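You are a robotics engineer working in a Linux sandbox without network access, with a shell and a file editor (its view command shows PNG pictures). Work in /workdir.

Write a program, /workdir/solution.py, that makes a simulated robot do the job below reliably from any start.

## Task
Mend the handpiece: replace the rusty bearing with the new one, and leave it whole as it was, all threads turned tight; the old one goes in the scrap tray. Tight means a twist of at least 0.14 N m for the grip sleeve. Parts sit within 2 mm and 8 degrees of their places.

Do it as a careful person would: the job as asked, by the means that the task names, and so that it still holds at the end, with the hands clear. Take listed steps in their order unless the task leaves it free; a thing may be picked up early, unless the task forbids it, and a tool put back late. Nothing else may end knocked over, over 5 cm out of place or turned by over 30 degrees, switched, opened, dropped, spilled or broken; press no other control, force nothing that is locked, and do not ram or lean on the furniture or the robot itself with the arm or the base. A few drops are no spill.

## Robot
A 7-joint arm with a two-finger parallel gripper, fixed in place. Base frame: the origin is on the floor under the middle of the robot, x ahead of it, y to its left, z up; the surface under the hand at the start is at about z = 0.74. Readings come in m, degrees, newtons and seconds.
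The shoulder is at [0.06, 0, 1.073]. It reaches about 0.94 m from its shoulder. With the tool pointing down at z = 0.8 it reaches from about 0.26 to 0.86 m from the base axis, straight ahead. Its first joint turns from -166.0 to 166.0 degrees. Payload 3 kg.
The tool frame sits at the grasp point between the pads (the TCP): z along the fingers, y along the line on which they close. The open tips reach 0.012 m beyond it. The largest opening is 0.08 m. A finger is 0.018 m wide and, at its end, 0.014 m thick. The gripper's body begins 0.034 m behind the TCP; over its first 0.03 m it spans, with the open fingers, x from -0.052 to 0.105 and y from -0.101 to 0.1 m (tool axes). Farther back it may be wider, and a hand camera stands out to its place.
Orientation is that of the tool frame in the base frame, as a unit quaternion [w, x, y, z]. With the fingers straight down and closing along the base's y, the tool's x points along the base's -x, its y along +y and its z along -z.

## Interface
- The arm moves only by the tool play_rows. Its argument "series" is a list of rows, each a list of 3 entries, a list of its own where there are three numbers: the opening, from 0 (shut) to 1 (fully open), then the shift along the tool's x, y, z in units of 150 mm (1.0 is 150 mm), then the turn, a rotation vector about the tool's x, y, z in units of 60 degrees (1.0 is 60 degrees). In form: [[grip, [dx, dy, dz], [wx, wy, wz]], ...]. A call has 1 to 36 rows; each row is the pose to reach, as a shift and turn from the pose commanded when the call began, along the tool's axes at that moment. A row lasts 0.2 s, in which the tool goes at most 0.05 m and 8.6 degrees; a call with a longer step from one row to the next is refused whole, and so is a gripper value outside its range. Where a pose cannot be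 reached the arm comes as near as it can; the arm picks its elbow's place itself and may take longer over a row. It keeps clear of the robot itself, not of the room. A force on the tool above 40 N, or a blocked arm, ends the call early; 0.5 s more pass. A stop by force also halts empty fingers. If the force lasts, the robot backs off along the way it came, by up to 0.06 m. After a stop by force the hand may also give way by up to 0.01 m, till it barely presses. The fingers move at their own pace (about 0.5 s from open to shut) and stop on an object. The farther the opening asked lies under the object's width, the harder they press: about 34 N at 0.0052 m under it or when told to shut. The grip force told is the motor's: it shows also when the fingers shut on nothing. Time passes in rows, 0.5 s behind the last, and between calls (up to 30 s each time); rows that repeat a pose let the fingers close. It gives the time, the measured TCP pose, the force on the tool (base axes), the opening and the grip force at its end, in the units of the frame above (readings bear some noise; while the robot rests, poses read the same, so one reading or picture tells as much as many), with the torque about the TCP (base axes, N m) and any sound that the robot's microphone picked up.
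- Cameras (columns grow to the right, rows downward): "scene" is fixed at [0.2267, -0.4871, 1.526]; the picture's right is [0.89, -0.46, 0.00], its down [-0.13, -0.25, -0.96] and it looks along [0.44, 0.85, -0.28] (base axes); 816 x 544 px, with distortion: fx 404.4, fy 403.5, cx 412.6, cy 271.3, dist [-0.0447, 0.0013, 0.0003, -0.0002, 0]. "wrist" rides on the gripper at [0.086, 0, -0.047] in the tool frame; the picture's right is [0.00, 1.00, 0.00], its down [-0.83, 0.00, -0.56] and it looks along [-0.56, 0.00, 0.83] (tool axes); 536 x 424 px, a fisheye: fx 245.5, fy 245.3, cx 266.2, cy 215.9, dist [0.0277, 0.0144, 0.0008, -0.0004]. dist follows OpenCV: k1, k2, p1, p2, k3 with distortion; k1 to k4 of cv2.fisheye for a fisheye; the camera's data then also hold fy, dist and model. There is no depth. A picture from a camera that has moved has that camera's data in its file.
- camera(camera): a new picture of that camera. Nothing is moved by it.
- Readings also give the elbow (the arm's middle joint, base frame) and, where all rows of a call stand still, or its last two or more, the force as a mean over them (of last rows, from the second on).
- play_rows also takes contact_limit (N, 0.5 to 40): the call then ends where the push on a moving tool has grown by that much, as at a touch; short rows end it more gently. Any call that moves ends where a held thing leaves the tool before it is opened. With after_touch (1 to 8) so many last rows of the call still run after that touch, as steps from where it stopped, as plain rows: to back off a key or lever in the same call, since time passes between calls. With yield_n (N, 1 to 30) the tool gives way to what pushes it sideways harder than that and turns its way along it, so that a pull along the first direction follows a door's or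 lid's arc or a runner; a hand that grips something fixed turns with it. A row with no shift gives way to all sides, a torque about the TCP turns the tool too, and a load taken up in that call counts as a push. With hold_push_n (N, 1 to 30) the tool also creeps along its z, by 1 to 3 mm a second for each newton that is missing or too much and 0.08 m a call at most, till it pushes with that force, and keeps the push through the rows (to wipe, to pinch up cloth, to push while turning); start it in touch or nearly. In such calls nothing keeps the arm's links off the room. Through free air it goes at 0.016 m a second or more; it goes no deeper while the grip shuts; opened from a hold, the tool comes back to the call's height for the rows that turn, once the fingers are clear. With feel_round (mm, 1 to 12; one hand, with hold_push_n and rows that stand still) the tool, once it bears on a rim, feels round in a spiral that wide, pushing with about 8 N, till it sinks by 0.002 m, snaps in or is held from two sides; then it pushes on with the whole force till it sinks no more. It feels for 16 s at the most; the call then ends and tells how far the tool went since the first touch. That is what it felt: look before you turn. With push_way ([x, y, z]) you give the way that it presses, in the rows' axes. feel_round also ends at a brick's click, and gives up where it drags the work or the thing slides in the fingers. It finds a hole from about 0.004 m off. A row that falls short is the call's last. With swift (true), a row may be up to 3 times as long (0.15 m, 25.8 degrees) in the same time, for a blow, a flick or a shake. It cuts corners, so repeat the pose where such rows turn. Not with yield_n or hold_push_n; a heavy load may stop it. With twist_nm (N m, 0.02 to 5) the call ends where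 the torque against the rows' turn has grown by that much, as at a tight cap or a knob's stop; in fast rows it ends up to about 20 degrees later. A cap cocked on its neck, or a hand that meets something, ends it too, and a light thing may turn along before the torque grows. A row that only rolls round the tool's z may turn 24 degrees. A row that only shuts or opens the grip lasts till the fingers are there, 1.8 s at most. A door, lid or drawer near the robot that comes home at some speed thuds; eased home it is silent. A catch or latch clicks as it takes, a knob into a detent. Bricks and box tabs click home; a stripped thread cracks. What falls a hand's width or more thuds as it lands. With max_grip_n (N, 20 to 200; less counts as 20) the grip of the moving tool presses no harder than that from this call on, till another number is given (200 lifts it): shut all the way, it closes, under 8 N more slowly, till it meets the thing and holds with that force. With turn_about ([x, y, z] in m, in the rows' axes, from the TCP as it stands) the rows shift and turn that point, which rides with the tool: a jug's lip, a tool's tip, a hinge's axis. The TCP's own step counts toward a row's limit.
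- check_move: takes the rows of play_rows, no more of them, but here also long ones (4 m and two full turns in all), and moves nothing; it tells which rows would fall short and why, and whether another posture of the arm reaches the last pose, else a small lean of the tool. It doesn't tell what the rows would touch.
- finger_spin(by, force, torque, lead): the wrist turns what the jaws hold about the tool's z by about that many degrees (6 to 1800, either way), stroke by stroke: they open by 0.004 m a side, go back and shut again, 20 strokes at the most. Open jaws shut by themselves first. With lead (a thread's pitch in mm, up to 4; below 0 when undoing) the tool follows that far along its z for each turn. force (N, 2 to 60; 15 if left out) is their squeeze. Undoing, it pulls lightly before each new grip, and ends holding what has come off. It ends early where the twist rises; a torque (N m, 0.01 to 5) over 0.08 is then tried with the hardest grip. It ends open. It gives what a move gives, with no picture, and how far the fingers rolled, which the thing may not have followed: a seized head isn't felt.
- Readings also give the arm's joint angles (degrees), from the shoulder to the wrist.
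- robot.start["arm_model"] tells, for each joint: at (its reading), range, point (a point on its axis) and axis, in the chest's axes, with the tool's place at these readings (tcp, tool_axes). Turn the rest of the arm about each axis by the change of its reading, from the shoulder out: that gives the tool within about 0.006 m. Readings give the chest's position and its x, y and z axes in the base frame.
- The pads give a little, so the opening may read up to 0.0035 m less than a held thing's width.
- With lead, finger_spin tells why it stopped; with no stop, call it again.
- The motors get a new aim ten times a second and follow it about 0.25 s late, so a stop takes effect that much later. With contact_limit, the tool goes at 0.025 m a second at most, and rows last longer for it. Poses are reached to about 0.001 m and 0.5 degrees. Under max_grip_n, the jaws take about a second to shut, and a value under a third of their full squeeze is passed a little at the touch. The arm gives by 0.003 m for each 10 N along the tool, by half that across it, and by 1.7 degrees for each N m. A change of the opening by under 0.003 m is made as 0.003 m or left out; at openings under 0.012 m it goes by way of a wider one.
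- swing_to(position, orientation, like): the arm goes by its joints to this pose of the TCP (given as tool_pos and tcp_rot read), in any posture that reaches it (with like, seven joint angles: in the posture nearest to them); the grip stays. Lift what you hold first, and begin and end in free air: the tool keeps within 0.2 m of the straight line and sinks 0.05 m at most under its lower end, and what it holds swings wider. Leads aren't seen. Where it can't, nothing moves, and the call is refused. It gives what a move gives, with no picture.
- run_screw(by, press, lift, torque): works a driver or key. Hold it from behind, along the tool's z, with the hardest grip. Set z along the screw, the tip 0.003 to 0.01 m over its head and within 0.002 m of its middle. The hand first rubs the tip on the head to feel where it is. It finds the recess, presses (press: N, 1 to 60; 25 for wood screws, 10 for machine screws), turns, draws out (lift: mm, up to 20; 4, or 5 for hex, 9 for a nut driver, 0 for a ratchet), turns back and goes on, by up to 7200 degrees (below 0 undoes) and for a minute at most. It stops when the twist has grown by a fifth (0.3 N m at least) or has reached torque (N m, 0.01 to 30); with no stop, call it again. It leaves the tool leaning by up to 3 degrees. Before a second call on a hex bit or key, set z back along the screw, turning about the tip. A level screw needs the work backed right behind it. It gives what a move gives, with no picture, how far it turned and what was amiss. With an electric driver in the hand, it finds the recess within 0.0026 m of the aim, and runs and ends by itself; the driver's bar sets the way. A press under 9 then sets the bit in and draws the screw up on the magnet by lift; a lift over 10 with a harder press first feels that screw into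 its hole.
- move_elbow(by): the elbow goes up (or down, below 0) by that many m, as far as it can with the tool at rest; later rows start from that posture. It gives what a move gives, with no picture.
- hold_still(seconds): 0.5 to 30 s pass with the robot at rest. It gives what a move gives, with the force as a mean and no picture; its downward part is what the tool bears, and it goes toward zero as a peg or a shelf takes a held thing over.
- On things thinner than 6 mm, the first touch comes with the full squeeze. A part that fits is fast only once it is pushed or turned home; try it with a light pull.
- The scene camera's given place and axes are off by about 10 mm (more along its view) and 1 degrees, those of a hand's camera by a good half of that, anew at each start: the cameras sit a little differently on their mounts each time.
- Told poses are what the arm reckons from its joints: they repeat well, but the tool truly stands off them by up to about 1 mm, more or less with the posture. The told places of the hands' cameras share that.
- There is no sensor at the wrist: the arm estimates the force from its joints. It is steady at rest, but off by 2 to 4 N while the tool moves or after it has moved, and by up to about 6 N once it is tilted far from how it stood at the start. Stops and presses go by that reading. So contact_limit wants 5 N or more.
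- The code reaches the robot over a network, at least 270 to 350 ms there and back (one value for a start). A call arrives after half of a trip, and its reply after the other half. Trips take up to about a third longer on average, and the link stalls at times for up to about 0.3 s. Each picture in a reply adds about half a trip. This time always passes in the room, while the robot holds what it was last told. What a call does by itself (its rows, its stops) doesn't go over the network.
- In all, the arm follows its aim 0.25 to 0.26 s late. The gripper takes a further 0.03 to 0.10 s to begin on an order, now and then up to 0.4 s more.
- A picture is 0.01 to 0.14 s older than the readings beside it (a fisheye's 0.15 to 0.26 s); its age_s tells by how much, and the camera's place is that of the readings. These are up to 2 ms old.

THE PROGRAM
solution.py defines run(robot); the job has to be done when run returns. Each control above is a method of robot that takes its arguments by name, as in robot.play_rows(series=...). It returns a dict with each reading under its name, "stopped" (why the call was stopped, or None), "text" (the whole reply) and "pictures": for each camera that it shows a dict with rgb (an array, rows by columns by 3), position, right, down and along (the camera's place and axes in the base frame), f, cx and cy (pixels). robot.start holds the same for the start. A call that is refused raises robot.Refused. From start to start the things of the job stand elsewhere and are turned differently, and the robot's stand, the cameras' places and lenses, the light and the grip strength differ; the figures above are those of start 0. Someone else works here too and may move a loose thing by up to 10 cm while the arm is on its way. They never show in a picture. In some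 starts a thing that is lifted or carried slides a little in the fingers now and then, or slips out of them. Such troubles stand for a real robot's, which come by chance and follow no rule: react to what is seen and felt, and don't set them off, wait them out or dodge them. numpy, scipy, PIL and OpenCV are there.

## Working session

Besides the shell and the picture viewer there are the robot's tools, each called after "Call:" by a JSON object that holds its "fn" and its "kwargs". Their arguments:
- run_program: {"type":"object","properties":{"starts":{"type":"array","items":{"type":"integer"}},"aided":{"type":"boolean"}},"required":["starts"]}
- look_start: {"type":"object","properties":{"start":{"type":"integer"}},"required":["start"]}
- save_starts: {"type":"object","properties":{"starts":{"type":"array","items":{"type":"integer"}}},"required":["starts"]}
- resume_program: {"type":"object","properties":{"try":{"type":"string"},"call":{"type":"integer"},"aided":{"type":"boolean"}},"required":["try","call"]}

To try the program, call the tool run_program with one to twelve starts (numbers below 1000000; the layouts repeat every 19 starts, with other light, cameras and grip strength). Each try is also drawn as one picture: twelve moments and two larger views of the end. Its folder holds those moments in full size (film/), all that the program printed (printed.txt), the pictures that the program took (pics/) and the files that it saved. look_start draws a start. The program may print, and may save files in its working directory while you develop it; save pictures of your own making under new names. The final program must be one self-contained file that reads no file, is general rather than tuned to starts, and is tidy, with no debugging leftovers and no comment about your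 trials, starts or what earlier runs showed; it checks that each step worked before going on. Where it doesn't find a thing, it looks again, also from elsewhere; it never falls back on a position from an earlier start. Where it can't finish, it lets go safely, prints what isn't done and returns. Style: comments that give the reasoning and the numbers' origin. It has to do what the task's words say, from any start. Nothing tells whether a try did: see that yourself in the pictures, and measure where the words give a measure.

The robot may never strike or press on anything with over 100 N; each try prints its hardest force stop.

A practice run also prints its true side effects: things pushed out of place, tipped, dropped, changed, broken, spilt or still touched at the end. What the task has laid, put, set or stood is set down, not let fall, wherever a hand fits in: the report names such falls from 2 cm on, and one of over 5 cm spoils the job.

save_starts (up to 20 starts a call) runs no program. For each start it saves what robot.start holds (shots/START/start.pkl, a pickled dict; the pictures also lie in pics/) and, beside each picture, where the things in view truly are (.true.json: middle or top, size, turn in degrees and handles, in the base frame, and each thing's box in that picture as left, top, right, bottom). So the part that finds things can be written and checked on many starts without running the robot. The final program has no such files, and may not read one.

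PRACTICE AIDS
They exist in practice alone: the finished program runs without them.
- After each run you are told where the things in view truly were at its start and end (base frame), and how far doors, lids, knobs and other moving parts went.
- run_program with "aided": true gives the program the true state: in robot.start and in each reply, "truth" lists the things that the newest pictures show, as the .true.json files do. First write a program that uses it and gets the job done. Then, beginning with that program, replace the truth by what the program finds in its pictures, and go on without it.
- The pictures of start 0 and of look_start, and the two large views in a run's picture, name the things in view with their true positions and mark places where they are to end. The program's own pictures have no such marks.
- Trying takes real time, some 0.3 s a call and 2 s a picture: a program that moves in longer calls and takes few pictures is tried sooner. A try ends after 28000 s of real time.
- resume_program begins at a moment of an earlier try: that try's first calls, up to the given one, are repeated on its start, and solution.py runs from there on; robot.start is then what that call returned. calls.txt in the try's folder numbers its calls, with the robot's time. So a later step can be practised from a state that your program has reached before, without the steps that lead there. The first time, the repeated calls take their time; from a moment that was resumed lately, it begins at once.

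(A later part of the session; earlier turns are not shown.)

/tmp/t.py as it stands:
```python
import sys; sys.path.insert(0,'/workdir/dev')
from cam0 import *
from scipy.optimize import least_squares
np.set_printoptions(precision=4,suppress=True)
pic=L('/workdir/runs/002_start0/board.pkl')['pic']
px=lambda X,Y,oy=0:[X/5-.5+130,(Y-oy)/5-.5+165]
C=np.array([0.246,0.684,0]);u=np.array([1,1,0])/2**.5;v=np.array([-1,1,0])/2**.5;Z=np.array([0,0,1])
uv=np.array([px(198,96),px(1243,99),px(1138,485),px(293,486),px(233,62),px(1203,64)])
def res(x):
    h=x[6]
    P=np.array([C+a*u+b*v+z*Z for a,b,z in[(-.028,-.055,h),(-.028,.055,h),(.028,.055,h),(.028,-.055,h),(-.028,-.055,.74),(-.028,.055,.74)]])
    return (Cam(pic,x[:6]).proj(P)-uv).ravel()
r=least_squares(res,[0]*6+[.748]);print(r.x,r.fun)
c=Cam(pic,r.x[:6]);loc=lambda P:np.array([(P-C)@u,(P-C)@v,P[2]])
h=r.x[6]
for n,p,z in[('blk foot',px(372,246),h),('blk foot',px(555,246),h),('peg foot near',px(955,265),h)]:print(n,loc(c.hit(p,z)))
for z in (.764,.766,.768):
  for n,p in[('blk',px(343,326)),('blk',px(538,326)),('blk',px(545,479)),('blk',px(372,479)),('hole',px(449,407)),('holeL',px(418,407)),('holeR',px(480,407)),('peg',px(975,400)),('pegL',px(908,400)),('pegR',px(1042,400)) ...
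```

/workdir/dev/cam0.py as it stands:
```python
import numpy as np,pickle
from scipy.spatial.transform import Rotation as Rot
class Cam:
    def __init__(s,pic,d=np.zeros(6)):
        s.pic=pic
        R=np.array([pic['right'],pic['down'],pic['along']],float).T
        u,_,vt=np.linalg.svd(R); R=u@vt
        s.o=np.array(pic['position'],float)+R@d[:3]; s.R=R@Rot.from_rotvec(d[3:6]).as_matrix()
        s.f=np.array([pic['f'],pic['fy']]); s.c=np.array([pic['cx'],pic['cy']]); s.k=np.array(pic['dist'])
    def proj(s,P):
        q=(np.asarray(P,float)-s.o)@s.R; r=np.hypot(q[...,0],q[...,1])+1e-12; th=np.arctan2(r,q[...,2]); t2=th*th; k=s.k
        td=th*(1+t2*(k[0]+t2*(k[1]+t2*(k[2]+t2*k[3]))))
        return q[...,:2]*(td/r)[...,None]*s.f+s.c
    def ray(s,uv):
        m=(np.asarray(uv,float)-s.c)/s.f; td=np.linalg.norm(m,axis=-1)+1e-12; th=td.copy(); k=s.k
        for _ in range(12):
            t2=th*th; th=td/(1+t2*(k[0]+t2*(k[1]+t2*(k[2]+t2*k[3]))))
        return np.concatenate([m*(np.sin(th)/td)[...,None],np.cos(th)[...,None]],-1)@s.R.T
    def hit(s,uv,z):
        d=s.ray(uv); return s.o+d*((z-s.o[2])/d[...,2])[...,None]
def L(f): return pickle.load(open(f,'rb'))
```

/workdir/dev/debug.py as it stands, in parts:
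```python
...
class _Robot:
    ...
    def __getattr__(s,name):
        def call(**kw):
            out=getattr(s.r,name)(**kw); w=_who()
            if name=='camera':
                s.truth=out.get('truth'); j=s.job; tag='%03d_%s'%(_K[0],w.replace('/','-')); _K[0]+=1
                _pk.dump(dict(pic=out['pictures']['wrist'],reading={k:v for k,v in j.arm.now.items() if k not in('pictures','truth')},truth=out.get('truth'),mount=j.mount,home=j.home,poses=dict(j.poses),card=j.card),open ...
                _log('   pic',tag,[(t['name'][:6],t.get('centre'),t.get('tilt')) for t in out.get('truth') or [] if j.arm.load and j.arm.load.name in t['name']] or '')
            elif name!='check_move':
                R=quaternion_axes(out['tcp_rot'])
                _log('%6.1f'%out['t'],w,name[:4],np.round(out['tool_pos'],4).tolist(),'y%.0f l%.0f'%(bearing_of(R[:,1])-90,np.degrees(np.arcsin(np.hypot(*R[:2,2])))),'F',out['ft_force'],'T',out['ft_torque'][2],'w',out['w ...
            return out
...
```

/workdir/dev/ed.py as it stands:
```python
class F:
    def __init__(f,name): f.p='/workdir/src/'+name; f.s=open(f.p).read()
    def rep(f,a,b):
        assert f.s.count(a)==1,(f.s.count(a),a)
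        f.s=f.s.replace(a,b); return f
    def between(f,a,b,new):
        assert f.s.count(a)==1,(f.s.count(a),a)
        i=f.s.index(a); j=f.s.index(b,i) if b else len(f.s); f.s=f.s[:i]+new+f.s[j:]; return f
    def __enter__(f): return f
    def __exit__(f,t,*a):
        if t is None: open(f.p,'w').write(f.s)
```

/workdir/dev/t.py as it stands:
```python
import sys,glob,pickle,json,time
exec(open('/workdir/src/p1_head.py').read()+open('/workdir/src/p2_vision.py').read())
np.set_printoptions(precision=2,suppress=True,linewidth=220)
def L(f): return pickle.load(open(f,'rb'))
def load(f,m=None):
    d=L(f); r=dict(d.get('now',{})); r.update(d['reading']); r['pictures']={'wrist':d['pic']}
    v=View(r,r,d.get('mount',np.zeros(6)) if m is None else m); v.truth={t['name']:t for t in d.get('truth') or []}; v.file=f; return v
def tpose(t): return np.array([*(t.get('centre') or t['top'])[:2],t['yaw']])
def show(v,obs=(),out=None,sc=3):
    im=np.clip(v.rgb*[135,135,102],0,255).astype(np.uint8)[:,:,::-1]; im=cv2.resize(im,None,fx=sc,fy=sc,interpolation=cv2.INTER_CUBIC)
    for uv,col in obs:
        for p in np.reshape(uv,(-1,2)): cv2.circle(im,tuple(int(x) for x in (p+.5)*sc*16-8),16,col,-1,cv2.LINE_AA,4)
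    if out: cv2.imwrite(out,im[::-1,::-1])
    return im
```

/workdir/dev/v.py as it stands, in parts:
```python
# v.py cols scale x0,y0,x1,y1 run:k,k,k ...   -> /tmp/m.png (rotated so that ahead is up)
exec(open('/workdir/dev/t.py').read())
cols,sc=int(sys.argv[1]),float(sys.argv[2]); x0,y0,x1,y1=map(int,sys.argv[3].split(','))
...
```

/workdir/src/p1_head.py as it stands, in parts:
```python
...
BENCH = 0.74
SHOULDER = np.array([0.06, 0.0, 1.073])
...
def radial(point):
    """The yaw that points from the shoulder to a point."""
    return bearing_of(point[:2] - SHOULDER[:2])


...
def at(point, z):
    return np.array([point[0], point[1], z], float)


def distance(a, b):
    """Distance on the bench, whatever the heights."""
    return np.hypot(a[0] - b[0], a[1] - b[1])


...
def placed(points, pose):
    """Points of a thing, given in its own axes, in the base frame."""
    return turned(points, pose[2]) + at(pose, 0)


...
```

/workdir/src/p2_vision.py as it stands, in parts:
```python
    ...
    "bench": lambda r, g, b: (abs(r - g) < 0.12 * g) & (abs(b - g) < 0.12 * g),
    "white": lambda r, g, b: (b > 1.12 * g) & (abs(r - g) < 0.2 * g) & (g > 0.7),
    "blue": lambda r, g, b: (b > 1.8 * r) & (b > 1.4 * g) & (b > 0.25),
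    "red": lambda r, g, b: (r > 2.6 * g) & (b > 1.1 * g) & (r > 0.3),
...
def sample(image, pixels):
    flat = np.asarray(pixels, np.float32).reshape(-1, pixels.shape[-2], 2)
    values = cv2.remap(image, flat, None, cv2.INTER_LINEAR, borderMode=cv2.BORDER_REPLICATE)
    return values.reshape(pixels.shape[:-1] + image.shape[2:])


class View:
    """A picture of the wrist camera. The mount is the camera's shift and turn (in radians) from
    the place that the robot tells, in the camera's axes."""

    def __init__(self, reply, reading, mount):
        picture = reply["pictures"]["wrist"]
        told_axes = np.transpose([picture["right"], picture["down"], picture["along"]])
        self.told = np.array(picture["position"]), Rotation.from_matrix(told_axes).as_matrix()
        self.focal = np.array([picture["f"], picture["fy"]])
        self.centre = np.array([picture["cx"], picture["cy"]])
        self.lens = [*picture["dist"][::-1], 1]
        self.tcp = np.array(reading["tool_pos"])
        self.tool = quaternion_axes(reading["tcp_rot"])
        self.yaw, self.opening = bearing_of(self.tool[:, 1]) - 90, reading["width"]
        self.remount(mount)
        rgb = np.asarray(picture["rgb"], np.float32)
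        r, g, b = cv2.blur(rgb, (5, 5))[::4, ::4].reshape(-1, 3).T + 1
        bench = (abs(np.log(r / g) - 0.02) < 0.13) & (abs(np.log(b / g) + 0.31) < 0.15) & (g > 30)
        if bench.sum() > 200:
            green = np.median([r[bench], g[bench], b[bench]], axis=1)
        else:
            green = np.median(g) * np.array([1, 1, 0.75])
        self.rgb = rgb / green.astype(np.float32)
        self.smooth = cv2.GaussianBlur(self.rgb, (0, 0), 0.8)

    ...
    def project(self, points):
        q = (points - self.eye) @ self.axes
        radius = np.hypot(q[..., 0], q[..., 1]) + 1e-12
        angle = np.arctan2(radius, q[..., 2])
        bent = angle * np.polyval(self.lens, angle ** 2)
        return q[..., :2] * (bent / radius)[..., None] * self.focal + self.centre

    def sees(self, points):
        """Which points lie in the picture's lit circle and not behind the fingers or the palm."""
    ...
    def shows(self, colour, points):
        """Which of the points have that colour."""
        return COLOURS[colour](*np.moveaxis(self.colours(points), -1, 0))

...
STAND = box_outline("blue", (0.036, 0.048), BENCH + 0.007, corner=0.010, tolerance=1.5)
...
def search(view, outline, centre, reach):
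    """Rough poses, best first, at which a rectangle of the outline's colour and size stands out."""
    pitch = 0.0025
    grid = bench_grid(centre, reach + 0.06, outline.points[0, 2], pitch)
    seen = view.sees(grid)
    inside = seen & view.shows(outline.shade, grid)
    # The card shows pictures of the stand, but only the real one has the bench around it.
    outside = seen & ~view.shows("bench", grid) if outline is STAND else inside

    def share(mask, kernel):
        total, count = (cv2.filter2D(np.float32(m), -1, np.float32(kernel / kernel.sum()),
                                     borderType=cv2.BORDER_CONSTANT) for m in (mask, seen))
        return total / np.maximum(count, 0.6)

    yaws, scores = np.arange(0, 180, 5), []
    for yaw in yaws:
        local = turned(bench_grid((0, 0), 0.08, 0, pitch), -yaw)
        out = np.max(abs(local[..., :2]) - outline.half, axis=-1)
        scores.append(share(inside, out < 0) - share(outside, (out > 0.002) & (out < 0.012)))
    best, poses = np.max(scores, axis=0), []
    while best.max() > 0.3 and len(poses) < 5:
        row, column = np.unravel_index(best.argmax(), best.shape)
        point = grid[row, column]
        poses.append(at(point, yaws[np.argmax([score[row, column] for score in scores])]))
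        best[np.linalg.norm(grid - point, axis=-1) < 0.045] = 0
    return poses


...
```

Call:
{"fn": "save_starts", "kwargs": {"starts": [240,241,242,243,244,245,246,247,248,249,250,251,252,253,254,255,256,257,258,259]}}

```text
shots/240: start.pkl, pics/000_scene.true.json, pics/000_wrist.true.json
shots/241: start.pkl, pics/000_scene.true.json, pics/000_wrist.true.json
shots/242: start.pkl, pics/000_scene.true.json, pics/000_wrist.true.json
shots/243: start.pkl, pics/000_scene.true.json, pics/000_wrist.true.json
shots/244: start.pkl, pics/000_scene.true.json, pics/000_wrist.true.json
shots/245: start.pkl, pics/000_scene.true.json, pics/000_wrist.true.json
shots/246: start.pkl, pics/000_scene.true.json, pics/000_wrist.true.json
shots/247: start.pkl, pics/000_scene.true.json, pics/000_wrist.true.json
shots/248: start.pkl, pics/000_scene.true.json, pics/000_wrist.true.json
shots/249: start.pkl, pics/000_scene.true.json, pics/000_wrist.true.json
shots/250: start.pkl, pics/000_scene.true.json, pics/000_wrist.true.json
shots/251: start.pkl, pics/000_scene.true.json, pics/000_wrist.true.json
shots/252: start.pkl, pics/000_scene.true.json, pics/000_wrist.true.json
shots/253: start.pkl, pics/000_scene.true.json, pics/000_wrist.true.json
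shots/254: start.pkl, pics/000_scene.true.json, pics/000_wrist.true.json
shots/255: start.pkl, pics/000_scene.true.json, pics/000_wrist.true.json
shots/256: start.pkl, pics/000_scene.true.json, pics/000_wrist.true.json
shots/257: start.pkl, pics/000_scene.true.json, pics/000_wrist.true.json
shots/258: start.pkl, pics/000_scene.true.json, pics/000_wrist.true.json
shots/259: start.pkl, pics/000_scene.true.json, pics/000_wrist.true.json
```

Call:
{"fn": "save_starts", "kwargs": {"starts": [260,261,262,263,264,265,266,267,268,269,270,271,272,273,274,275,276,277,278,279]}}

```text
shots/260: start.pkl, pics/000_scene.true.json, pics/000_wrist.true.json
shots/261: start.pkl, pics/000_scene.true.json, pics/000_wrist.true.json
shots/262: start.pkl, pics/000_scene.true.json, pics/000_wrist.true.json
shots/263: start.pkl, pics/000_scene.true.json, pics/000_wrist.true.json
shots/264: start.pkl, pics/000_scene.true.json, pics/000_wrist.true.json
shots/265: start.pkl, pics/000_scene.true.json, pics/000_wrist.true.json
shots/266: start.pkl, pics/000_scene.true.json, pics/000_wrist.true.json
shots/267: start.pkl, pics/000_scene.true.json, pics/000_wrist.true.json
shots/268: start.pkl, pics/000_scene.true.json, pics/000_wrist.true.json
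shots/269: start.pkl, pics/000_scene.true.json, pics/000_wrist.true.json
shots/270: start.pkl, pics/000_scene.true.json, pics/000_wrist.true.json
shots/271: start.pkl, pics/000_scene.true.json, pics/000_wrist.true.json
shots/272: start.pkl, pics/000_scene.true.json, pics/000_wrist.true.json
shots/273: start.pkl, pics/000_scene.true.json, pics/000_wrist.true.json
shots/274: start.pkl, pics/000_scene.true.json, pics/000_wrist.true.json
shots/275: start.pkl, pics/000_scene.true.json, pics/000_wrist.true.json
shots/276: start.pkl, pics/000_scene.true.json, pics/000_wrist.true.json
shots/277: start.pkl, pics/000_scene.true.json, pics/000_wrist.true.json
shots/278: start.pkl, pics/000_scene.true.json, pics/000_wrist.true.json
shots/279: start.pkl, pics/000_scene.true.json, pics/000_wrist.true.json
```

```bash
cd /workdir && cat > /tmp/a.py <<'E'
exec(open('/workdir/dev/t.py').read())
H={}
F=sorted(glob.glob('/workdir/shots/*/start.pkl'),key=lambda f:int(f.split('/')[-2]))
for f in F:
    n=int(f.split('/')[-2])
    for c in('wrist','scene'):
        T=json.load(open(f.replace('start.pkl',f'pics/000_{c}.true.json')))
        T=T if isinstance(T,list) else T.get('things',T)
        t=[x for x in T if 'sleeve' in x['name']]
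        if t: H[n%19]=np.array(t[0]['centre'])
P=[]
for f in F:
    n=int(f.split('/')[-2])
    s=L(f); v=View(s,s,np.zeros(6)); P.append([*v.tcp,v.yaw,radial(v.tcp),distance(v.tcp,SHOULDER),*s['joint angles']])
    c=search(v,STAND,v.tcp,0.6); d=[distance(p,H[n%19]) for p in c]
    if len(c)!=1 or d[0]>0.025: print(n,np.round(v.tcp,2),H[n%19],[(np.round(p,2).tolist(),round(x,3)) for p,x in zip(c,d)])
P=np.array(P); print(P.min(0),P.max(0))
E
python3 /tmp/a.py
```

```text
110 [-0.    0.48  1.19] [0.47 0.54 0.85] [([0.05, 1.14, 120.0], np.float64(0.732)), ([0.45, 0.53, 55.0], np.float64(0.012))]
201 [-0.02  0.49  1.12] [0.47 0.61 0.85] [([0.46, 0.59, 40.0], np.float64(0.013)), ([0.51, 0.59, 170.0], np.float64(0.046))]
222 [0.42 0.35 1.11] [0.61 0.   0.85] [([0.61, -0.0, 175.0], np.float64(0.003)), ([1.05, 0.99, 80.0], np.float64(1.084))]
237 [0.41 0.27 1.12] [0.47 0.54 0.85] [([1.04, -0.37, 0.0], np.float64(1.076)), ([1.06, 0.01, 150.0], np.float64(0.794))]
240 [0.39 0.07 1.15] [0.43 0.57 0.85] [([0.43, 0.56, 50.0], np.float64(0.008)), ([1.04, 0.16, 135.0], np.float64(0.739))]
[ -0.02  -0.37   1.09  -0.11 -55.11   0.32 -30.3  -43.4  -48.5  112.3  -22.7   62.5  -36.6 ] [  0.52   0.54   1.19   0.23  98.75   0.54  82.5   -3.4   60.6  149.8   20.7   81.1   86.3 ]
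```

View /workdir/shots/237/pics/000_wrist.png

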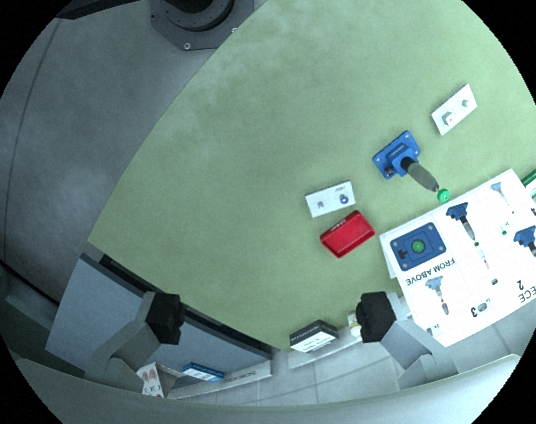

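```bash
cd /workdir && cat > /tmp/b.py <<'E'
exec(open('/workdir/dev/t.py').read())
H={}
F=sorted(glob.glob('/workdir/shots/*/start.pkl'),key=lambda f:int(f.split('/')[-2]))
for f in F:
    n=int(f.split('/')[-2])
    for c in('wrist','scene'):
        T=json.load(open(f.replace('start.pkl',f'pics/000_{c}.true.json')))
        T=T if isinstance(T,list) else T.get('things',T)
        t=[x for x in T if 'sleeve' in x['name']]
        if t: H[n%19]=np.array(t[0]['centre'])
pickle.dump(H,open('/workdir/dev/homes.pkl','wb'))
R=[];ims={}
for f in F:
    n=int(f.split('/')[-2])
    s=L(f); v=View(s,s,np.zeros(6)); raw=np.float32(s['pictures']['wrist']['rgb'])
    h=H[n%19]; yaw=45 if h[1]>0.3 else 0
    g=placed(np.stack(np.broadcast_arrays(np.arange(-0.12,0.06,0.005)[:,None],np.arange(-0.3,0.3,0.005),BENCH),-1),at(h,yaw))
    c=sample(cv2.blur(raw,(3,3)),v.project(g))[v.sees(g)]
    m=np.median(c,0); used=np.median(raw/np.maximum(v.rgb,1e-6),axis=(0,1))
    gr=raw[...,1]; noise=np.median(abs(gr-cv2.medianBlur(gr,3))[100:300,150:400])
    R.append([n,m[1],np.log(m[0]/m[1]),np.log(m[2]/m[1]),*(used/m),(raw.max(-1)>252).mean()*100,np.std((gr-cv2.blur(gr,(3,3)))[abs(gr-m[1])<10])]); ims[n]=raw
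R=np.array(R)
for k in(1,2,3,8):
    o=np.argsort(R[:,k]); print('by',k); print(R[np.r_[o[:4],o[-4:]]])
print('bad',R[abs(R[:,4:7]/R[:,5:6]-1).max(1)>0.03])
sel=[]
for k in(1,2,3,8):
    o=np.argsort(R[:,k]); sel+=[R[o[0],0],R[o[1],0],R[o[-1],0]]
cv2.imwrite('/tmp/m.png',np.vstack([np.hstack([cv2.putText(cv2.resize(np.uint8(ims[int(n)][...,::-1]),None,fx=.8,fy=.8),str(int(n)),(5,20),0,.7,(0,255,255),2) for n in sel[i:i+3]]) for i in range(0,12,3)]))
E
python3 /tmp/b.py
```

```text
by 1
[[ 15.    87.37   0.01  -0.3    1.01   1.01   1.02   0.     1.01]
 [272.   105.9    0.03  -0.35   1.02   1.02   1.02   0.     1.65]
 [228.   115.41   0.01  -0.33   1.03   1.04   1.04   0.     1.78]
 [222.   115.5   -0.05  -0.26   1.03   1.03   1.03   0.     2.25]
 [220.   178.83  -0.03  -0.23   1.01   1.01   1.01   3.72   2.65]
 [238.   179.26   0.01  -0.31   1.01   1.01   1.02   3.87   1.6 ]
 [ 11.   179.87   0.03  -0.31   1.     1.     1.     4.43   2.31]
 [237.   187.22  -0.24  -0.14   1.01   0.8    0.68   7.55   4.05]]
by 2
[[237.   187.22  -0.24  -0.14   1.01   0.8    0.68   7.55   4.05]
 [246.   145.96  -0.08  -0.2    1.02   1.02   1.03   0.     2.78]
 [212.   168.35  -0.07  -0.18   0.98   0.98   0.98   0.01   1.44]
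 [257.   176.77  -0.06  -0.23   1.02   1.02   1.02   1.44   3.05]
 [ 10.   142.71   0.06  -0.37   1.     1.     1.03   0.11   2.95]
 [236.   132.25   0.07  -0.36   1.01   1.01   1.02   0.     1.61]
 [259.   173.38   0.09  -0.44   0.95   0.94   1.01   4.24   2.27]
 [264.   159.1    0.09  -0.37   1.     1.     1.02   3.47   2.42]]
by 3
[[259.   173.38   0.09  -0.44   0.95   0.94   1.01   4.24   2.27]
 [265.   135.25   0.03  -0.38   1.01   1.01   1.03   0.     3.  ]
 [ 10.   142.71   0.06  -0.37   1.     1.     1.03   0.11   2.95]
 [276.   128.25   0.05  -0.37   1.     1.     1.02   0.     1.34]
 [ 16.   143.24  -0.05  -0.21   1.01   1.01   1.01   0.     2.73]
 [246.   145.96  -0.08  -0.2    1.02   1.02   1.03   0.     2.78]
 [212.   168.35  -0.07  -0.18   0.98   0.98   0.98   0.01   1.44]
 [237.   187.22  -0.24  -0.14   1.01   0.8    0.68   7.55   4.05]]
by 8
[[ 15.    87.37   0.01  -0.3    1.01   1.01   1.02   0.     1.01]
 [206.   119.72  -0.03  -0.28   1.03   1.03   1.04   0.     1.11]
 [  9.   142.5   -0.02  -0.3    1.     1.     1.01   0.     1.13]
 [235.   130.93  -0.    -0.31   1.05   1.07   1.07   0.     1.23]
 [230.   160.74  -0.03  -0.33   1.02   1.02   1.03   0.06   3.74]
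 [  7.   128.44   0.    -0.27   1.1    1.11   1.11   0.     3.85]
 [225.   172.19   0.02  -0.27   1.02   1.02   1.02   6.13   3.92]
 [237.   187.22  -0.24  -0.14   1.01   0.8    0.68   7.55   4.05]]
bad [[ 10.   142.71   0.06  -0.37   1.     1.     1.03   0.11   2.95]
 [237.   187.22  -0.24  -0.14   1.01   0.8    0.68   7.55   4.05]
 [259.   173.38   0.09  -0.44   0.95   0.94   1.01   4.24   2.27]
 [268.   120.67   0.    -0.37   1.02   1.02   1.06   0.     1.85]]
```

View /tmp/m.png

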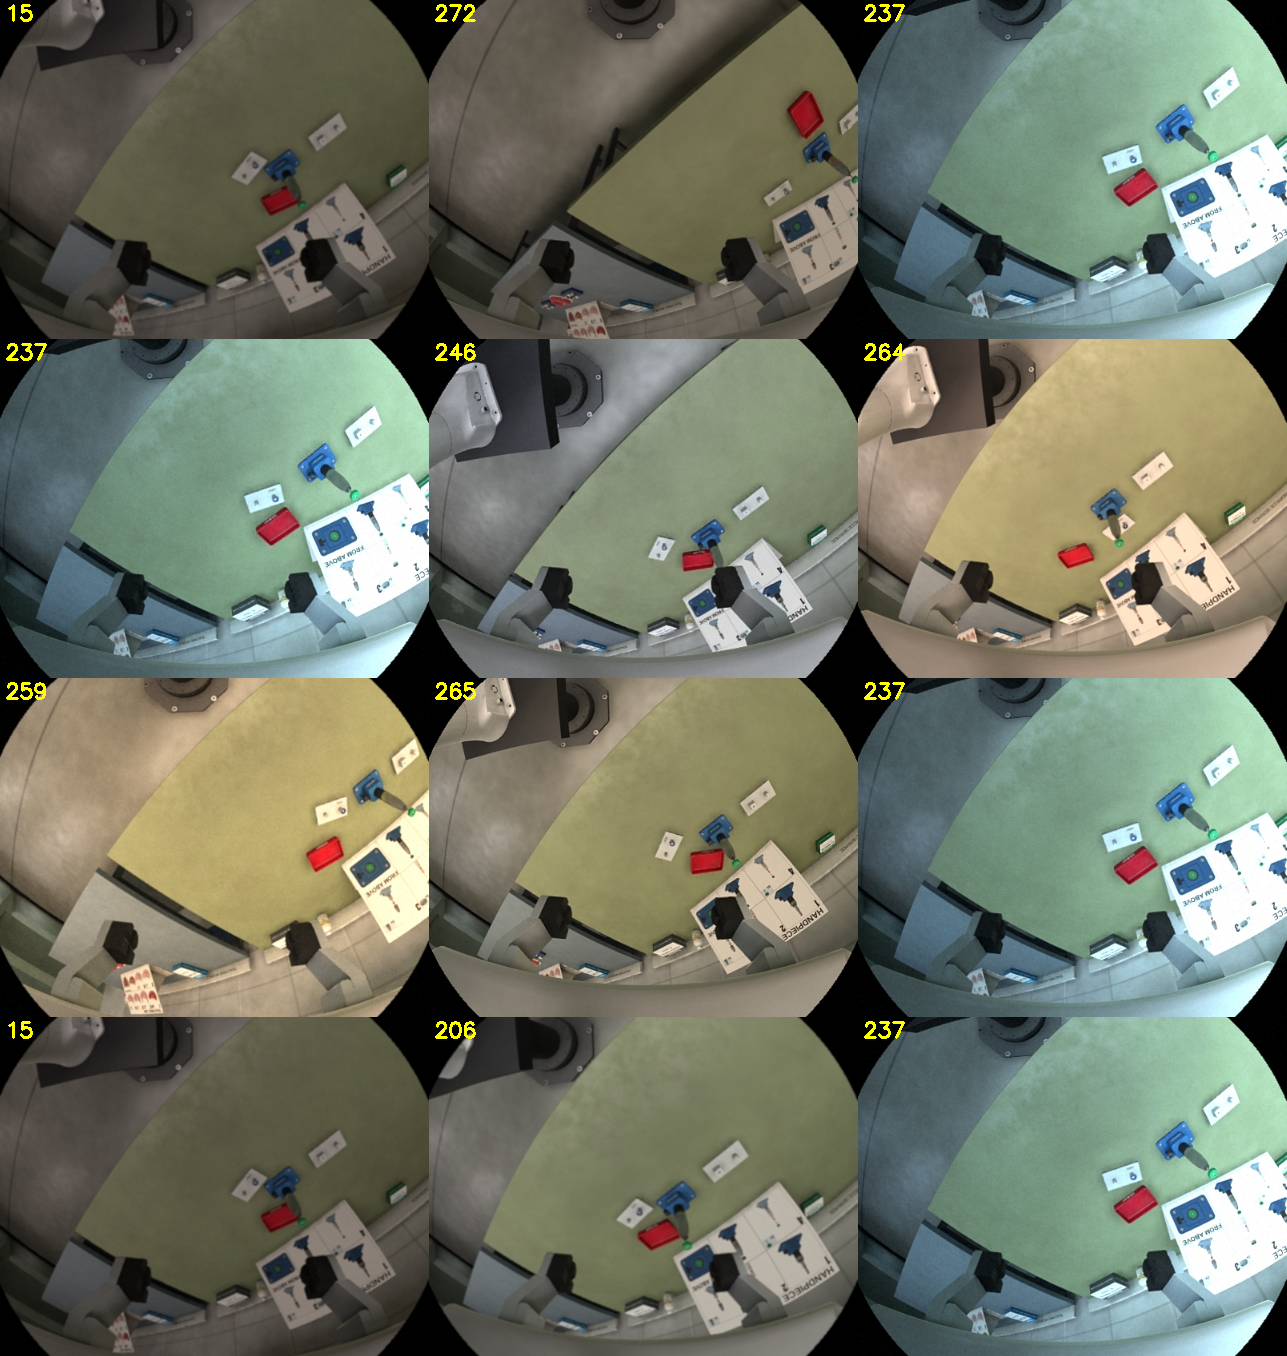

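```bash
cd /workdir && cat > /tmp/c.py <<'E'
exec(open('/workdir/dev/t.py').read())
def old(rgb):
    r, g, b = cv2.blur(rgb, (5, 5))[::4, ::4].reshape(-1, 3).T + 1
    bench = (abs(np.log(r / g) - 0.02) < 0.13) & (abs(np.log(b / g) + 0.31) < 0.15) & (g > 30)
    return np.median([r[bench], g[bench], b[bench]], axis=1), bench.sum()/(g>30).sum()
def new(rgb):
    pixels = cv2.blur(rgb, (5, 5))[::4, ::4].reshape(-1, 3) + 1
    pixels = pixels[pixels[:, 1] > 30]
    greenness = np.log(pixels) @ [-0.5, 1, -0.5]
    return np.median(pixels[abs(greenness - np.percentile(greenness, 88)) < 0.05], axis=0)
R=[];N=[]
for f in sorted(glob.glob('/workdir/shots/*/start.pkl'))+sorted(glob.glob('/workdir/runs/01[2-9]*/[0-9]*.pkl'))+sorted(glob.glob('/workdir/runs/020*/[0-9]*.pkl')):
    d=L(f); rgb=np.float32((d['pic'] if 'pic' in d else d['pictures']['wrist'])['rgb'])
    o,s=old(rgb); n=new(rgb); R.append([*(n/o),s]); N.append(f)
R=np.array(R); print(len(R),'share min',np.sort(R[:,3])[:5])
e=abs(R[:,:3]/R[:,1:2]-1).max(1); print(np.percentile(e,[50,90,99])*100,np.percentile(R[:,1],[1,50,99]))
for i in np.argsort(-e)[:8]: print(N[i][9:],R[i])
for i in np.argsort(-abs(R[:,1]-1))[:8]: print(N[i][9:],R[i])
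E
python3 /tmp/c.py
```

```text
1262 share min [0.   0.28 0.33 0.34 0.34]
[0.16 0.96 4.01] [0.98 1.   1.02]
shots/237/start.pkl [0.92 1.06 1.11 0.  ]
runs/012_start10/027_above.pkl [0.95 0.95 0.87 0.73]
runs/012_start10/028_tray.pkl [0.95 0.96 0.89 0.71]
shots/259/start.pkl [1.03 1.04 0.98 0.8 ]
runs/012_start10/011_above.pkl [0.97 0.97 0.92 0.85]
runs/012_start10/026_carried.pkl [0.96 0.97 0.92 0.68]
runs/012_start10/047_pol.pkl [0.98 0.99 0.95 0.83]
runs/012_start10/050_lift.pkl [0.99 1.   0.95 0.82]
shots/237/start.pkl [0.92 1.06 1.11 0.  ]
shots/268/start.pkl [1.05 1.05 1.02 0.45]
runs/012_start15/013_parked.pkl [0.95 0.95 0.93 0.82]
runs/012_start10/027_above.pkl [0.95 0.95 0.87 0.73]
runs/012_start15/012_above.pkl [0.95 0.95 0.94 0.8 ]
runs/012_start10/028_tray.pkl [0.95 0.96 0.89 0.71]
shots/259/start.pkl [1.03 1.04 0.98 0.8 ]
runs/019_start26/002_survey-calibrate.pkl [1.04 1.04 1.03 0.62]
```

```bash
cd /workdir && python3 - <<'E'
s=open('/tmp/c.py').read()
s=s.replace("    return np.median(pixels[abs(greenness - np.percentile(greenness, 88)) < 0.05], axis=0)","    bench = abs(greenness - np.percentile(greenness, 80)) < 0.07\n    return np.median(pixels[bench], axis=0)")
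open('/tmp/c.py','w').write(s)
E
python3 /tmp/c.py; python3 - <<'E'
exec(open('/workdir/dev/t.py').read())
for f in ['/workdir/shots/237/start.pkl','/workdir/shots/259/start.pkl','/workdir/shots/15/start.pkl','/workdir/runs/012_start10/027_above.pkl']:
    d=L(f); rgb=np.float32((d['pic'] if 'pic' in d else d['pictures']['wrist'])['rgb'])
    pixels = cv2.blur(rgb, (5, 5))[::4, ::4].reshape(-1, 3) + 1
    pixels = pixels[pixels[:, 1] > 30]
    g = np.log(pixels) @ [-0.5, 1, -0.5]
    print(np.round(np.histogram(g,np.arange(-0.1,0.36,0.02))[0]/len(g)*100).astype(int))
E
```

```text
1262 share min [0.   0.28 0.33 0.34 0.34]
[0.11 0.54 3.91] [0.99 1.   1.01]
shots/237/start.pkl [0.92 1.05 1.11 0.  ]
runs/012_start10/027_above.pkl [0.94 0.95 0.87 0.73]
runs/012_start10/028_tray.pkl [0.95 0.95 0.89 0.71]
shots/259/start.pkl [1.03 1.04 0.98 0.8 ]
runs/012_start10/011_above.pkl [0.98 0.98 0.93 0.85]
runs/012_start10/026_carried.pkl [0.96 0.96 0.91 0.68]
runs/012_start10/003_cal.pkl [1.   1.01 0.96 0.76]
runs/012_start10/047_pol.pkl [0.99 1.   0.96 0.83]
shots/237/start.pkl [0.92 1.05 1.11 0.  ]
runs/012_start10/027_above.pkl [0.94 0.95 0.87 0.73]
shots/268/start.pkl [1.04 1.05 1.02 0.45]
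runs/012_start10/028_tray.pkl [0.95 0.95 0.89 0.71]
runs/012_start10/026_carried.pkl [0.96 0.96 0.91 0.68]
shots/259/start.pkl [1.03 1.04 0.98 0.8 ]
shots/10/start.pkl [1.02 1.02 0.98 0.66]
runs/019_start26/002_survey-calibrate.pkl [1.02 1.02 1.01 0.62]
[ 0  0  0  0  2  4  1  4 21 13  5  3  2  6 19 18  1  0  0  0  0  0]
[ 0  0  0  0  0  2 21 24  7  5  2  3  9 20  7  0  0  0  0  0  0  0]
[ 0  0  2  2 16 22  6  3  2  2  8 15 20  2  0  0  0  0  0  0  0  0]
[ 0  0  0  0  0  5 25  7  4  1  1  3 11 29 11  0  0  0  0  0  0  0]
```

```bash
cd /workdir && python3 - <<'E'
exec(open('dev/ed.py').read())
with F('p2_vision.py') as f:
    f.between("        r, g, b = cv2.blur(rgb, (5, 5))[::4, ::4]","        self.smooth =","        self.rgb = rgb / bench_colour(rgb)\n")
    f.rep('''class View:
''','''def bench_colour(rgb):
    """Under any colour cast the bench is the greenest large surface; it fills a third or more of
    a picture, and its greenness is about 0.13 above that of grey things."""
    pixels = cv2.blur(rgb, (5, 5))[::4, ::4].reshape(-1, 3) + 1
    pixels = pixels[pixels[:, 1] > 30]
    greenness = np.log(pixels) @ [-0.5, 1, -0.5]
    return np.median(pixels[abs(greenness - np.percentile(greenness, 85)) < 0.05], axis=0)


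class View:
''')
    f.rep('''    "white": lambda r, g, b: (b > 1.12 * g) & (abs(r - g) < 0.2 * g) & (g > 0.7),
''','''    "white": lambda r, g, b: ((b > 1.12 * g) & (abs(r - g) < 0.2 * g) & (g > 0.7)
                              | (r > 1.25) & (g > 1.2) & (b > 1.35)),       # overexposed
''')
    f.rep('''    inside = seen & view.shows(outline.shade, grid)
''','''    inside = seen & view.shows(outline.shade, grid)
    inside &= np.linalg.norm(grid[..., :2] - SHOULDER[:2], axis=-1) < 0.92    # in the arm's reach
''')
E
python3 /tmp/a.py
```

```text
201 [-0.02  0.49  1.12] [0.47 0.61 0.85] [([0.46, 0.59, 40.0], np.float64(0.013)), ([0.51, 0.59, 170.0], np.float64(0.046))]
[ -0.02  -0.37   1.09  -0.11 -55.11   0.32 -30.3  -43.4  -48.5  112.3  -22.7   62.5  -36.6 ] [  0.52   0.54   1.19   0.23  98.75   0.54  82.5   -3.4   60.6  149.8   20.7   81.1   86.3 ]
```

```bash
cd /workdir && ls runs/007_start0 && cat runs/007_start0/printed.txt | cut -c1-220 | tail -60; grep -n "left the tool" runs/*/log.txt | cut -c1-250
```

```text
calls.txt
film
film.png
n0.pkl
n1.pkl
n2.pkl
n3.pkl
n4.pkl
n5.pkl
pics
printed.txt
r1.pkl
r2.pkl
r3.pkl
r4.pkl
r5.pkl
solution.py
at t 202.0 pos [0.3587, 0.5715, 0.8631] cmd [0.359 0.571 0.863] q [0.001, -0.383, 0.924, -0.001] F [0.6, 1.7, 3.1] T [-0.13, 0.09, 0.03] w 0.0399 gf 0.0 J [46.1, 33.3, 17.6, 105.4, -14.3, 43.4, 26.4] stop None []
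  settle t 203.2 pos [0.3592, 0.5701, 0.8633] cmd [0.3593 0.5705 0.8629] q [0.001, -0.383, 0.924, -0.001] F [0.4, 0.6, 2.0] T [-0.03, 0.08, -0.17] w 0.0399 gf 0.1 J [46.0, 33.1, 17.7, 105.7, -14.2, 43.3, 26.3] stop None 
  settle t 204.5 pos [0.3587, 0.5715, 0.8631] cmd [0.3591 0.5714 0.8626] q [0.001, -0.383, 0.924, -0.001] F [0.5, 0.5, 2.8] T [-0.04, 0.11, -0.02] w 0.0399 gf 0.0 J [46.1, 33.3, 17.6, 105.4, -14.3, 43.5, 26.4] stop None 
  settle t 205.8 pos [0.3598, 0.571, 0.8631] cmd [0.3594 0.5709 0.8625] q [0.001, -0.383, 0.924, -0.001] F [0.0, -0.4, 2.9] T [0.09, 0.12, -0.03] w 0.0399 gf 0.0 J [46.0, 33.3, 17.6, 105.4, -14.2, 43.4, 26.3] stop None [
  settle t 207.0 pos [0.3586, 0.5715, 0.8631] cmd [0.3586 0.5709 0.8624] q [0.001, -0.383, 0.924, -0.001] F [0.4, -0.7, 2.6] T [0.16, 0.14, -0.07] w 0.0399 gf 0.0 J [46.1, 33.3, 17.6, 105.4, -14.3, 43.4, 26.4] stop None 
gripped t 208.9 pos [0.3586, 0.5704, 0.8633] cmd [0.3586 0.5709 0.8624] q [-0.002, -0.383, 0.924, 0.002] F [1.0, 1.6, 1.0] T [0.02, 0.11, -0.05] w 0.016 gf 33.9 J [45.7, 33.2, 18.0, 105.7, -13.8, 43.3, 26.0] stop None []
    {'name': 'rusty bearing', 'centre': [0.359, 0.572, 0.861], 'size': [0.017, 0.017, 0.006], 'yaw': -46.0, 'tilt': 0, 'foot_top_z': [0.858, 0.865]}
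pull t 211.2 pos [0.3586, 0.5705, 0.8641] cmd [0.3586 0.5709 0.8644] q [-0.002, -0.383, 0.924, 0.002] F [-0.7, 1.0, 1.5] T [-0.02, -0.07, -0.08] w 0.016 gf 33.8 J [45.7, 33.1, 18.0, 105.7, -13.7, 43.4, 25.9] stop None []
    {'name': 'rusty bearing', 'centre': [0.359, 0.572, 0.862], 'size': [0.017, 0.017, 0.006], 'yaw': -46.0, 'tilt': 0, 'foot_top_z': [0.859, 0.866]}
pull t 213.1 pos [0.3583, 0.5703, 0.8662] cmd [0.3586 0.5709 0.8664] q [-0.002, -0.383, 0.924, 0.002] F [-1.5, 0.7, 2.6] T [0.08, -0.23, -0.05] w 0.016 gf 34.0 J [45.6, 32.9, 18.1, 105.7, -13.6, 43.6, 25.9] stop None []
    {'name': 'rusty bearing', 'centre': [0.359, 0.571, 0.864], 'size': [0.017, 0.017, 0.006], 'yaw': -46.0, 'tilt': 0, 'foot_top_z': [0.861, 0.868]}
pull t 214.9 pos [0.3586, 0.5707, 0.8684] cmd [0.3586 0.5709 0.8684] q [-0.002, -0.383, 0.924, 0.002] F [-1.0, -2.0, 1.1] T [0.09, -0.04, -0.13] w 0.016 gf 34.2 J [45.6, 32.7, 18.1, 105.6, -13.6, 43.9, 25.8] stop None []
    {'name': 'rusty bearing', 'centre': [0.359, 0.572, 0.867], 'size': [0.017, 0.017, 0.006], 'yaw': -46.0, 'tilt': 0, 'foot_top_z': [0.863, 0.87]}
pull t 216.7 pos [0.3585, 0.5704, 0.8705] cmd [0.3586 0.5709 0.8704] q [-0.002, -0.383, 0.924, 0.002] F [0.6, 1.3, 0.8] T [0.01, 0.03, -0.15] w 0.016 gf 34.1 J [45.5, 32.5, 18.2, 105.6, -13.5, 44.0, 25.8] stop None []
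    {'name': 'rusty bearing', 'centre': [0.359, 0.572, 0.869], 'size': [0.017, 0.017, 0.006], 'yaw': -46.0, 'tilt': 0, 'foot_top_z': [0.865, 0.872]}
pull t 218.6 pos [0.3584, 0.5705, 0.8723] cmd [0.3586 0.5709 0.8724] q [-0.002, -0.383, 0.924, 0.002] F [-1.0, 1.4, 1.1] T [-0.06, -0.13, 0.0] w 0.016 gf 33.8 J [45.5, 32.3, 18.2, 105.6, -13.4, 44.2, 25.7] stop None []
    {'name': 'rusty bearing', 'centre': [0.359, 0.572, 0.871], 'size': [0.017, 0.017, 0.006], 'yaw': -46.0, 'tilt': 0, 'foot_top_z': [0.867, 0.874]}
pull t 220.5 pos [0.3587, 0.5706, 0.8745] cmd [0.3586 0.5709 0.8744] q [-0.002, -0.383, 0.924, 0.002] F [-1.1, 1.0, 1.1] T [0.01, -0.25, 0.05] w 0.016 gf 33.6 J [45.4, 32.1, 18.3, 105.6, -13.3, 44.4, 25.7] stop None []
    {'name': 'rusty bearing', 'centre': [0.359, 0.572, 0.873], 'size': [0.017, 0.017, 0.006], 'yaw': -46.0, 'tilt': 0, 'foot_top_z': [0.869, 0.876]}
out t 223.5 pos [0.3593, 0.5705, 0.9206] cmd [0.359 0.571 0.92 ] q [-0.002, -0.383, 0.924, 0.002] F [0.0, 1.9, 1.4] T [-0.02, 0.08, -0.07] w 0.016 gf 33.9 J [44.5, 27.7, 19.6, 105.0, -11.4, 49.2, 24.5] stop None []
    {'name': 'rusty bearing', 'centre': [0.36, 0.572, 0.919], 'size': [0.017, 0.017, 0.006], 'yaw': -46.0, 'tilt': 0, 'foot_top_z': [0.916, 0.922]}
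tray t 230.7 pos [0.5204, 0.5278, 0.7563] cmd [0.5204 0.5278 0.7563] q [0.0, -0.383, 0.924, 0.001] F [-0.2, 1.8, 2.5] T [-0.12, 0.0, -0.16] w 0.0 gf 26.7 J [38.4, 53.2, 12.4, 87.0, -14.9, 41.5, 12.1] stop stopped in row 
    {'name': 'rusty bearing', 'centre': [0.438, 0.553, 0.743], 'size': [0.017, 0.017, 0.006], 'yaw': -76.0, 'tilt': 0, 'foot_top_z': [0.74, 0.746]}
t: 234.1
tool_pos: [0.5202, 0.5278, 0.7573]
tcp_rot: [0.0, -0.383, 0.924, 0.001]
ft_force: [-0.8, 1.0, 1.5]
mean force: [-0.91, 0.9, 1.48]
ft_torque: [-0.04, -0.09, -0.13]
width: 0.0319
gripper_force: 0.2
joint angles: [38.3, 53.0, 12.5, 87.1, -14.9, 41.5, 12.0]
elbow: [0.2851, 0.2009, 1.1991]
joints allow a turn about the tool's z of: [140.0, -240.0]
chest position: [0.0003, 0.0001, 1.073]
chest axes: [[1.0, 0.0, 0.0], [0.0, 1.0, 0.0], [0.0, 0.0, 1.0]]
    {'name': 'rusty bearing', 'centre': [0.438, 0.553, 0.743], 'size': [0.017, 0.017, 0.006], 'yaw': -76.0, 'tilt': 0, 'foot_top_z': [0.74, 0.746]}
  settle t 243.7 pos [0.4169, 0.453, 0.7653] cmd [0.4167 0.4538 0.7656] q [0.0, -0.383, 0.924, 0.001] F [0.3, 1.3, 1.1] T [0.15, 0.02, 0.05] w 0.0399 gf 0.0 J [37.9, 36.1, 12.6, 119.0, -16.5, 26.5, 17.9] stop None []
  settle t 245.0 pos [0.4164, 0.4545, 0.7655] cmd [0.4168 0.4548 0.7653] q [0.0, -0.383, 0.924, 0.001] F [-1.1, 1.8, 0.8] T [0.16, -0.08, -0.06] w 0.0399 gf 0.0 J [38.1, 36.2, 12.6, 118.8, -16.5, 26.6, 18.0] stop None []
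  settle t 246.2 pos [0.4173, 0.4541, 0.7646] cmd [0.4174 0.4543 0.7648] q [0.0, -0.383, 0.924, 0.001] F [0.3, 0.7, 1.3] T [0.15, 0.06, -0.05] w 0.0399 gf 0.2 J [38.0, 36.4, 12.6, 118.7, -16.5, 26.5, 17.9] stop None []
  settle t 247.4 pos [0.4173, 0.4541, 0.7646] cmd [0.4171 0.4542 0.7652] q [0.0, -0.383, 0.924, 0.001] F [0.4, 0.8, 1.5] T [0.14, 0.06, -0.04] w 0.0399 gf 0.0 J [38.0, 36.4, 12.6, 118.7, -16.5, 26.5, 17.9] stop None []
gripped t 249.8 pos [0.4173, 0.4541, 0.7645] cmd [0.4171 0.4542 0.7652] q [0.0, -0.383, 0.924, 0.001] F [0.5, 0.7, 1.5] T [0.15, 0.09, -0.06] w 0.016 gf 34.1 J [38.0, 36.4, 12.6, 118.7, -16.5, 26.5, 17.9] stop None []
    {'name': 'new bearing', 'centre': [0.417, 0.454, 0.765], 'size': [0.017, 0.017, 0.006], 'yaw': -41.0, 'tilt': 0, 'foot_top_z': [0.762, 0.769]}
lifted t 252.7 pos [0.4172, 0.4538, 0.79] cmd [0.417 0.454 0.79 ] q [0.0, -0.383, 0.924, 0.001] F [-0.2, 1.1, 1.0] T [0.13, 0.09, -0.09] w 0.016 gf 33.7 J [37.0, 32.9, 13.8, 119.9, -15.3, 28.9, 17.1] stop None []
    {'name': 'new bearing', 'centre': [0.417, 0.454, 0.791], 'size': [0.017, 0.017, 0.006], 'yaw': -41.0, 'tilt': 0, 'foot_top_z': [0.788, 0.794]}
  settle t 259.8 pos [0.359, 0.5704, 0.895] cmd [0.3591 0.5715 0.8952] q [0.0, -0.383, 0.924, 0.001] F [1.4, 3.6, 1.9] T [-0.18, 0.05, -0.01] w 0.016 gf 33.6 J [44.2, 30.1, 19.8, 105.5, -13.3, 46.6, 25.6] stop None []
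  settle t 261.1 pos [0.3586, 0.5716, 0.8948] cmd [0.3591 0.5721 0.8952] q [0.0, -0.383, 0.924, 0.001] F [0.7, 1.8, 1.1] T [0.08, -0.1, -0.02] w 0.016 gf 34.0 J [44.3, 30.3, 19.8, 105.3, -13.4, 46.7, 25.7] stop None []
  settle t 262.4 pos [0.3596, 0.5709, 0.895] cmd [0.3595 0.5715 0.8954] q [0.0, -0.383, 0.924, 0.001] F [0.1, 2.1, 1.8] T [0.08, -0.15, -0.07] w 0.016 gf 34.0 J [44.2, 30.3, 19.8, 105.3, -13.4, 46.7, 25.6] stop None []
  settle t 263.7 pos [0.3586, 0.5715, 0.8947] cmd [0.3589 0.5716 0.8954] q [0.0, -0.383, 0.924, 0.001] F [0.3, 2.7, 1.0] T [0.04, -0.13, -0.01] w 0.016 gf 34.0 J [44.3, 30.3, 19.8, 105.3, -13.4, 46.7, 25.7] stop None []
    {'name': 'new bearing', 'centre': [0.358, 0.572, 0.896], 'size': [0.017, 0.017, 0.006], 'yaw': -41.0, 'tilt': 0, 'foot_top_z': [0.892, 0.899]}
on t 269.2 pos [0.3594, 0.5707, 0.8604] cmd [0.3594 0.5707 0.8604] q [0.0, -0.383, 0.924, 0.001] F [-0.6, -0.4, 3.1] T [0.37, -0.14, 0.11] w 0.016 gf 34.3 J [45.0, 33.7, 18.7, 105.5, -14.8, 43.2, 26.5] stop stopped in ro
    {'name': 'new bearing', 'centre': [0.359, 0.571, 0.861], 'size': [0.017, 0.017, 0.006], 'yaw': -41.0, 'tilt': 0, 'foot_top_z': [0.858, 0.865]}
runs/020_start1/log.txt:41: 140.6 take/take_off play [0.4299, 0.501, 0.9261] y-85 l0 F [1.5, 0.4, -0.4] T -0.06 w 0.0 23.1 J3 56  row 8: the held thing left the tool; the commanded pose is n 
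```

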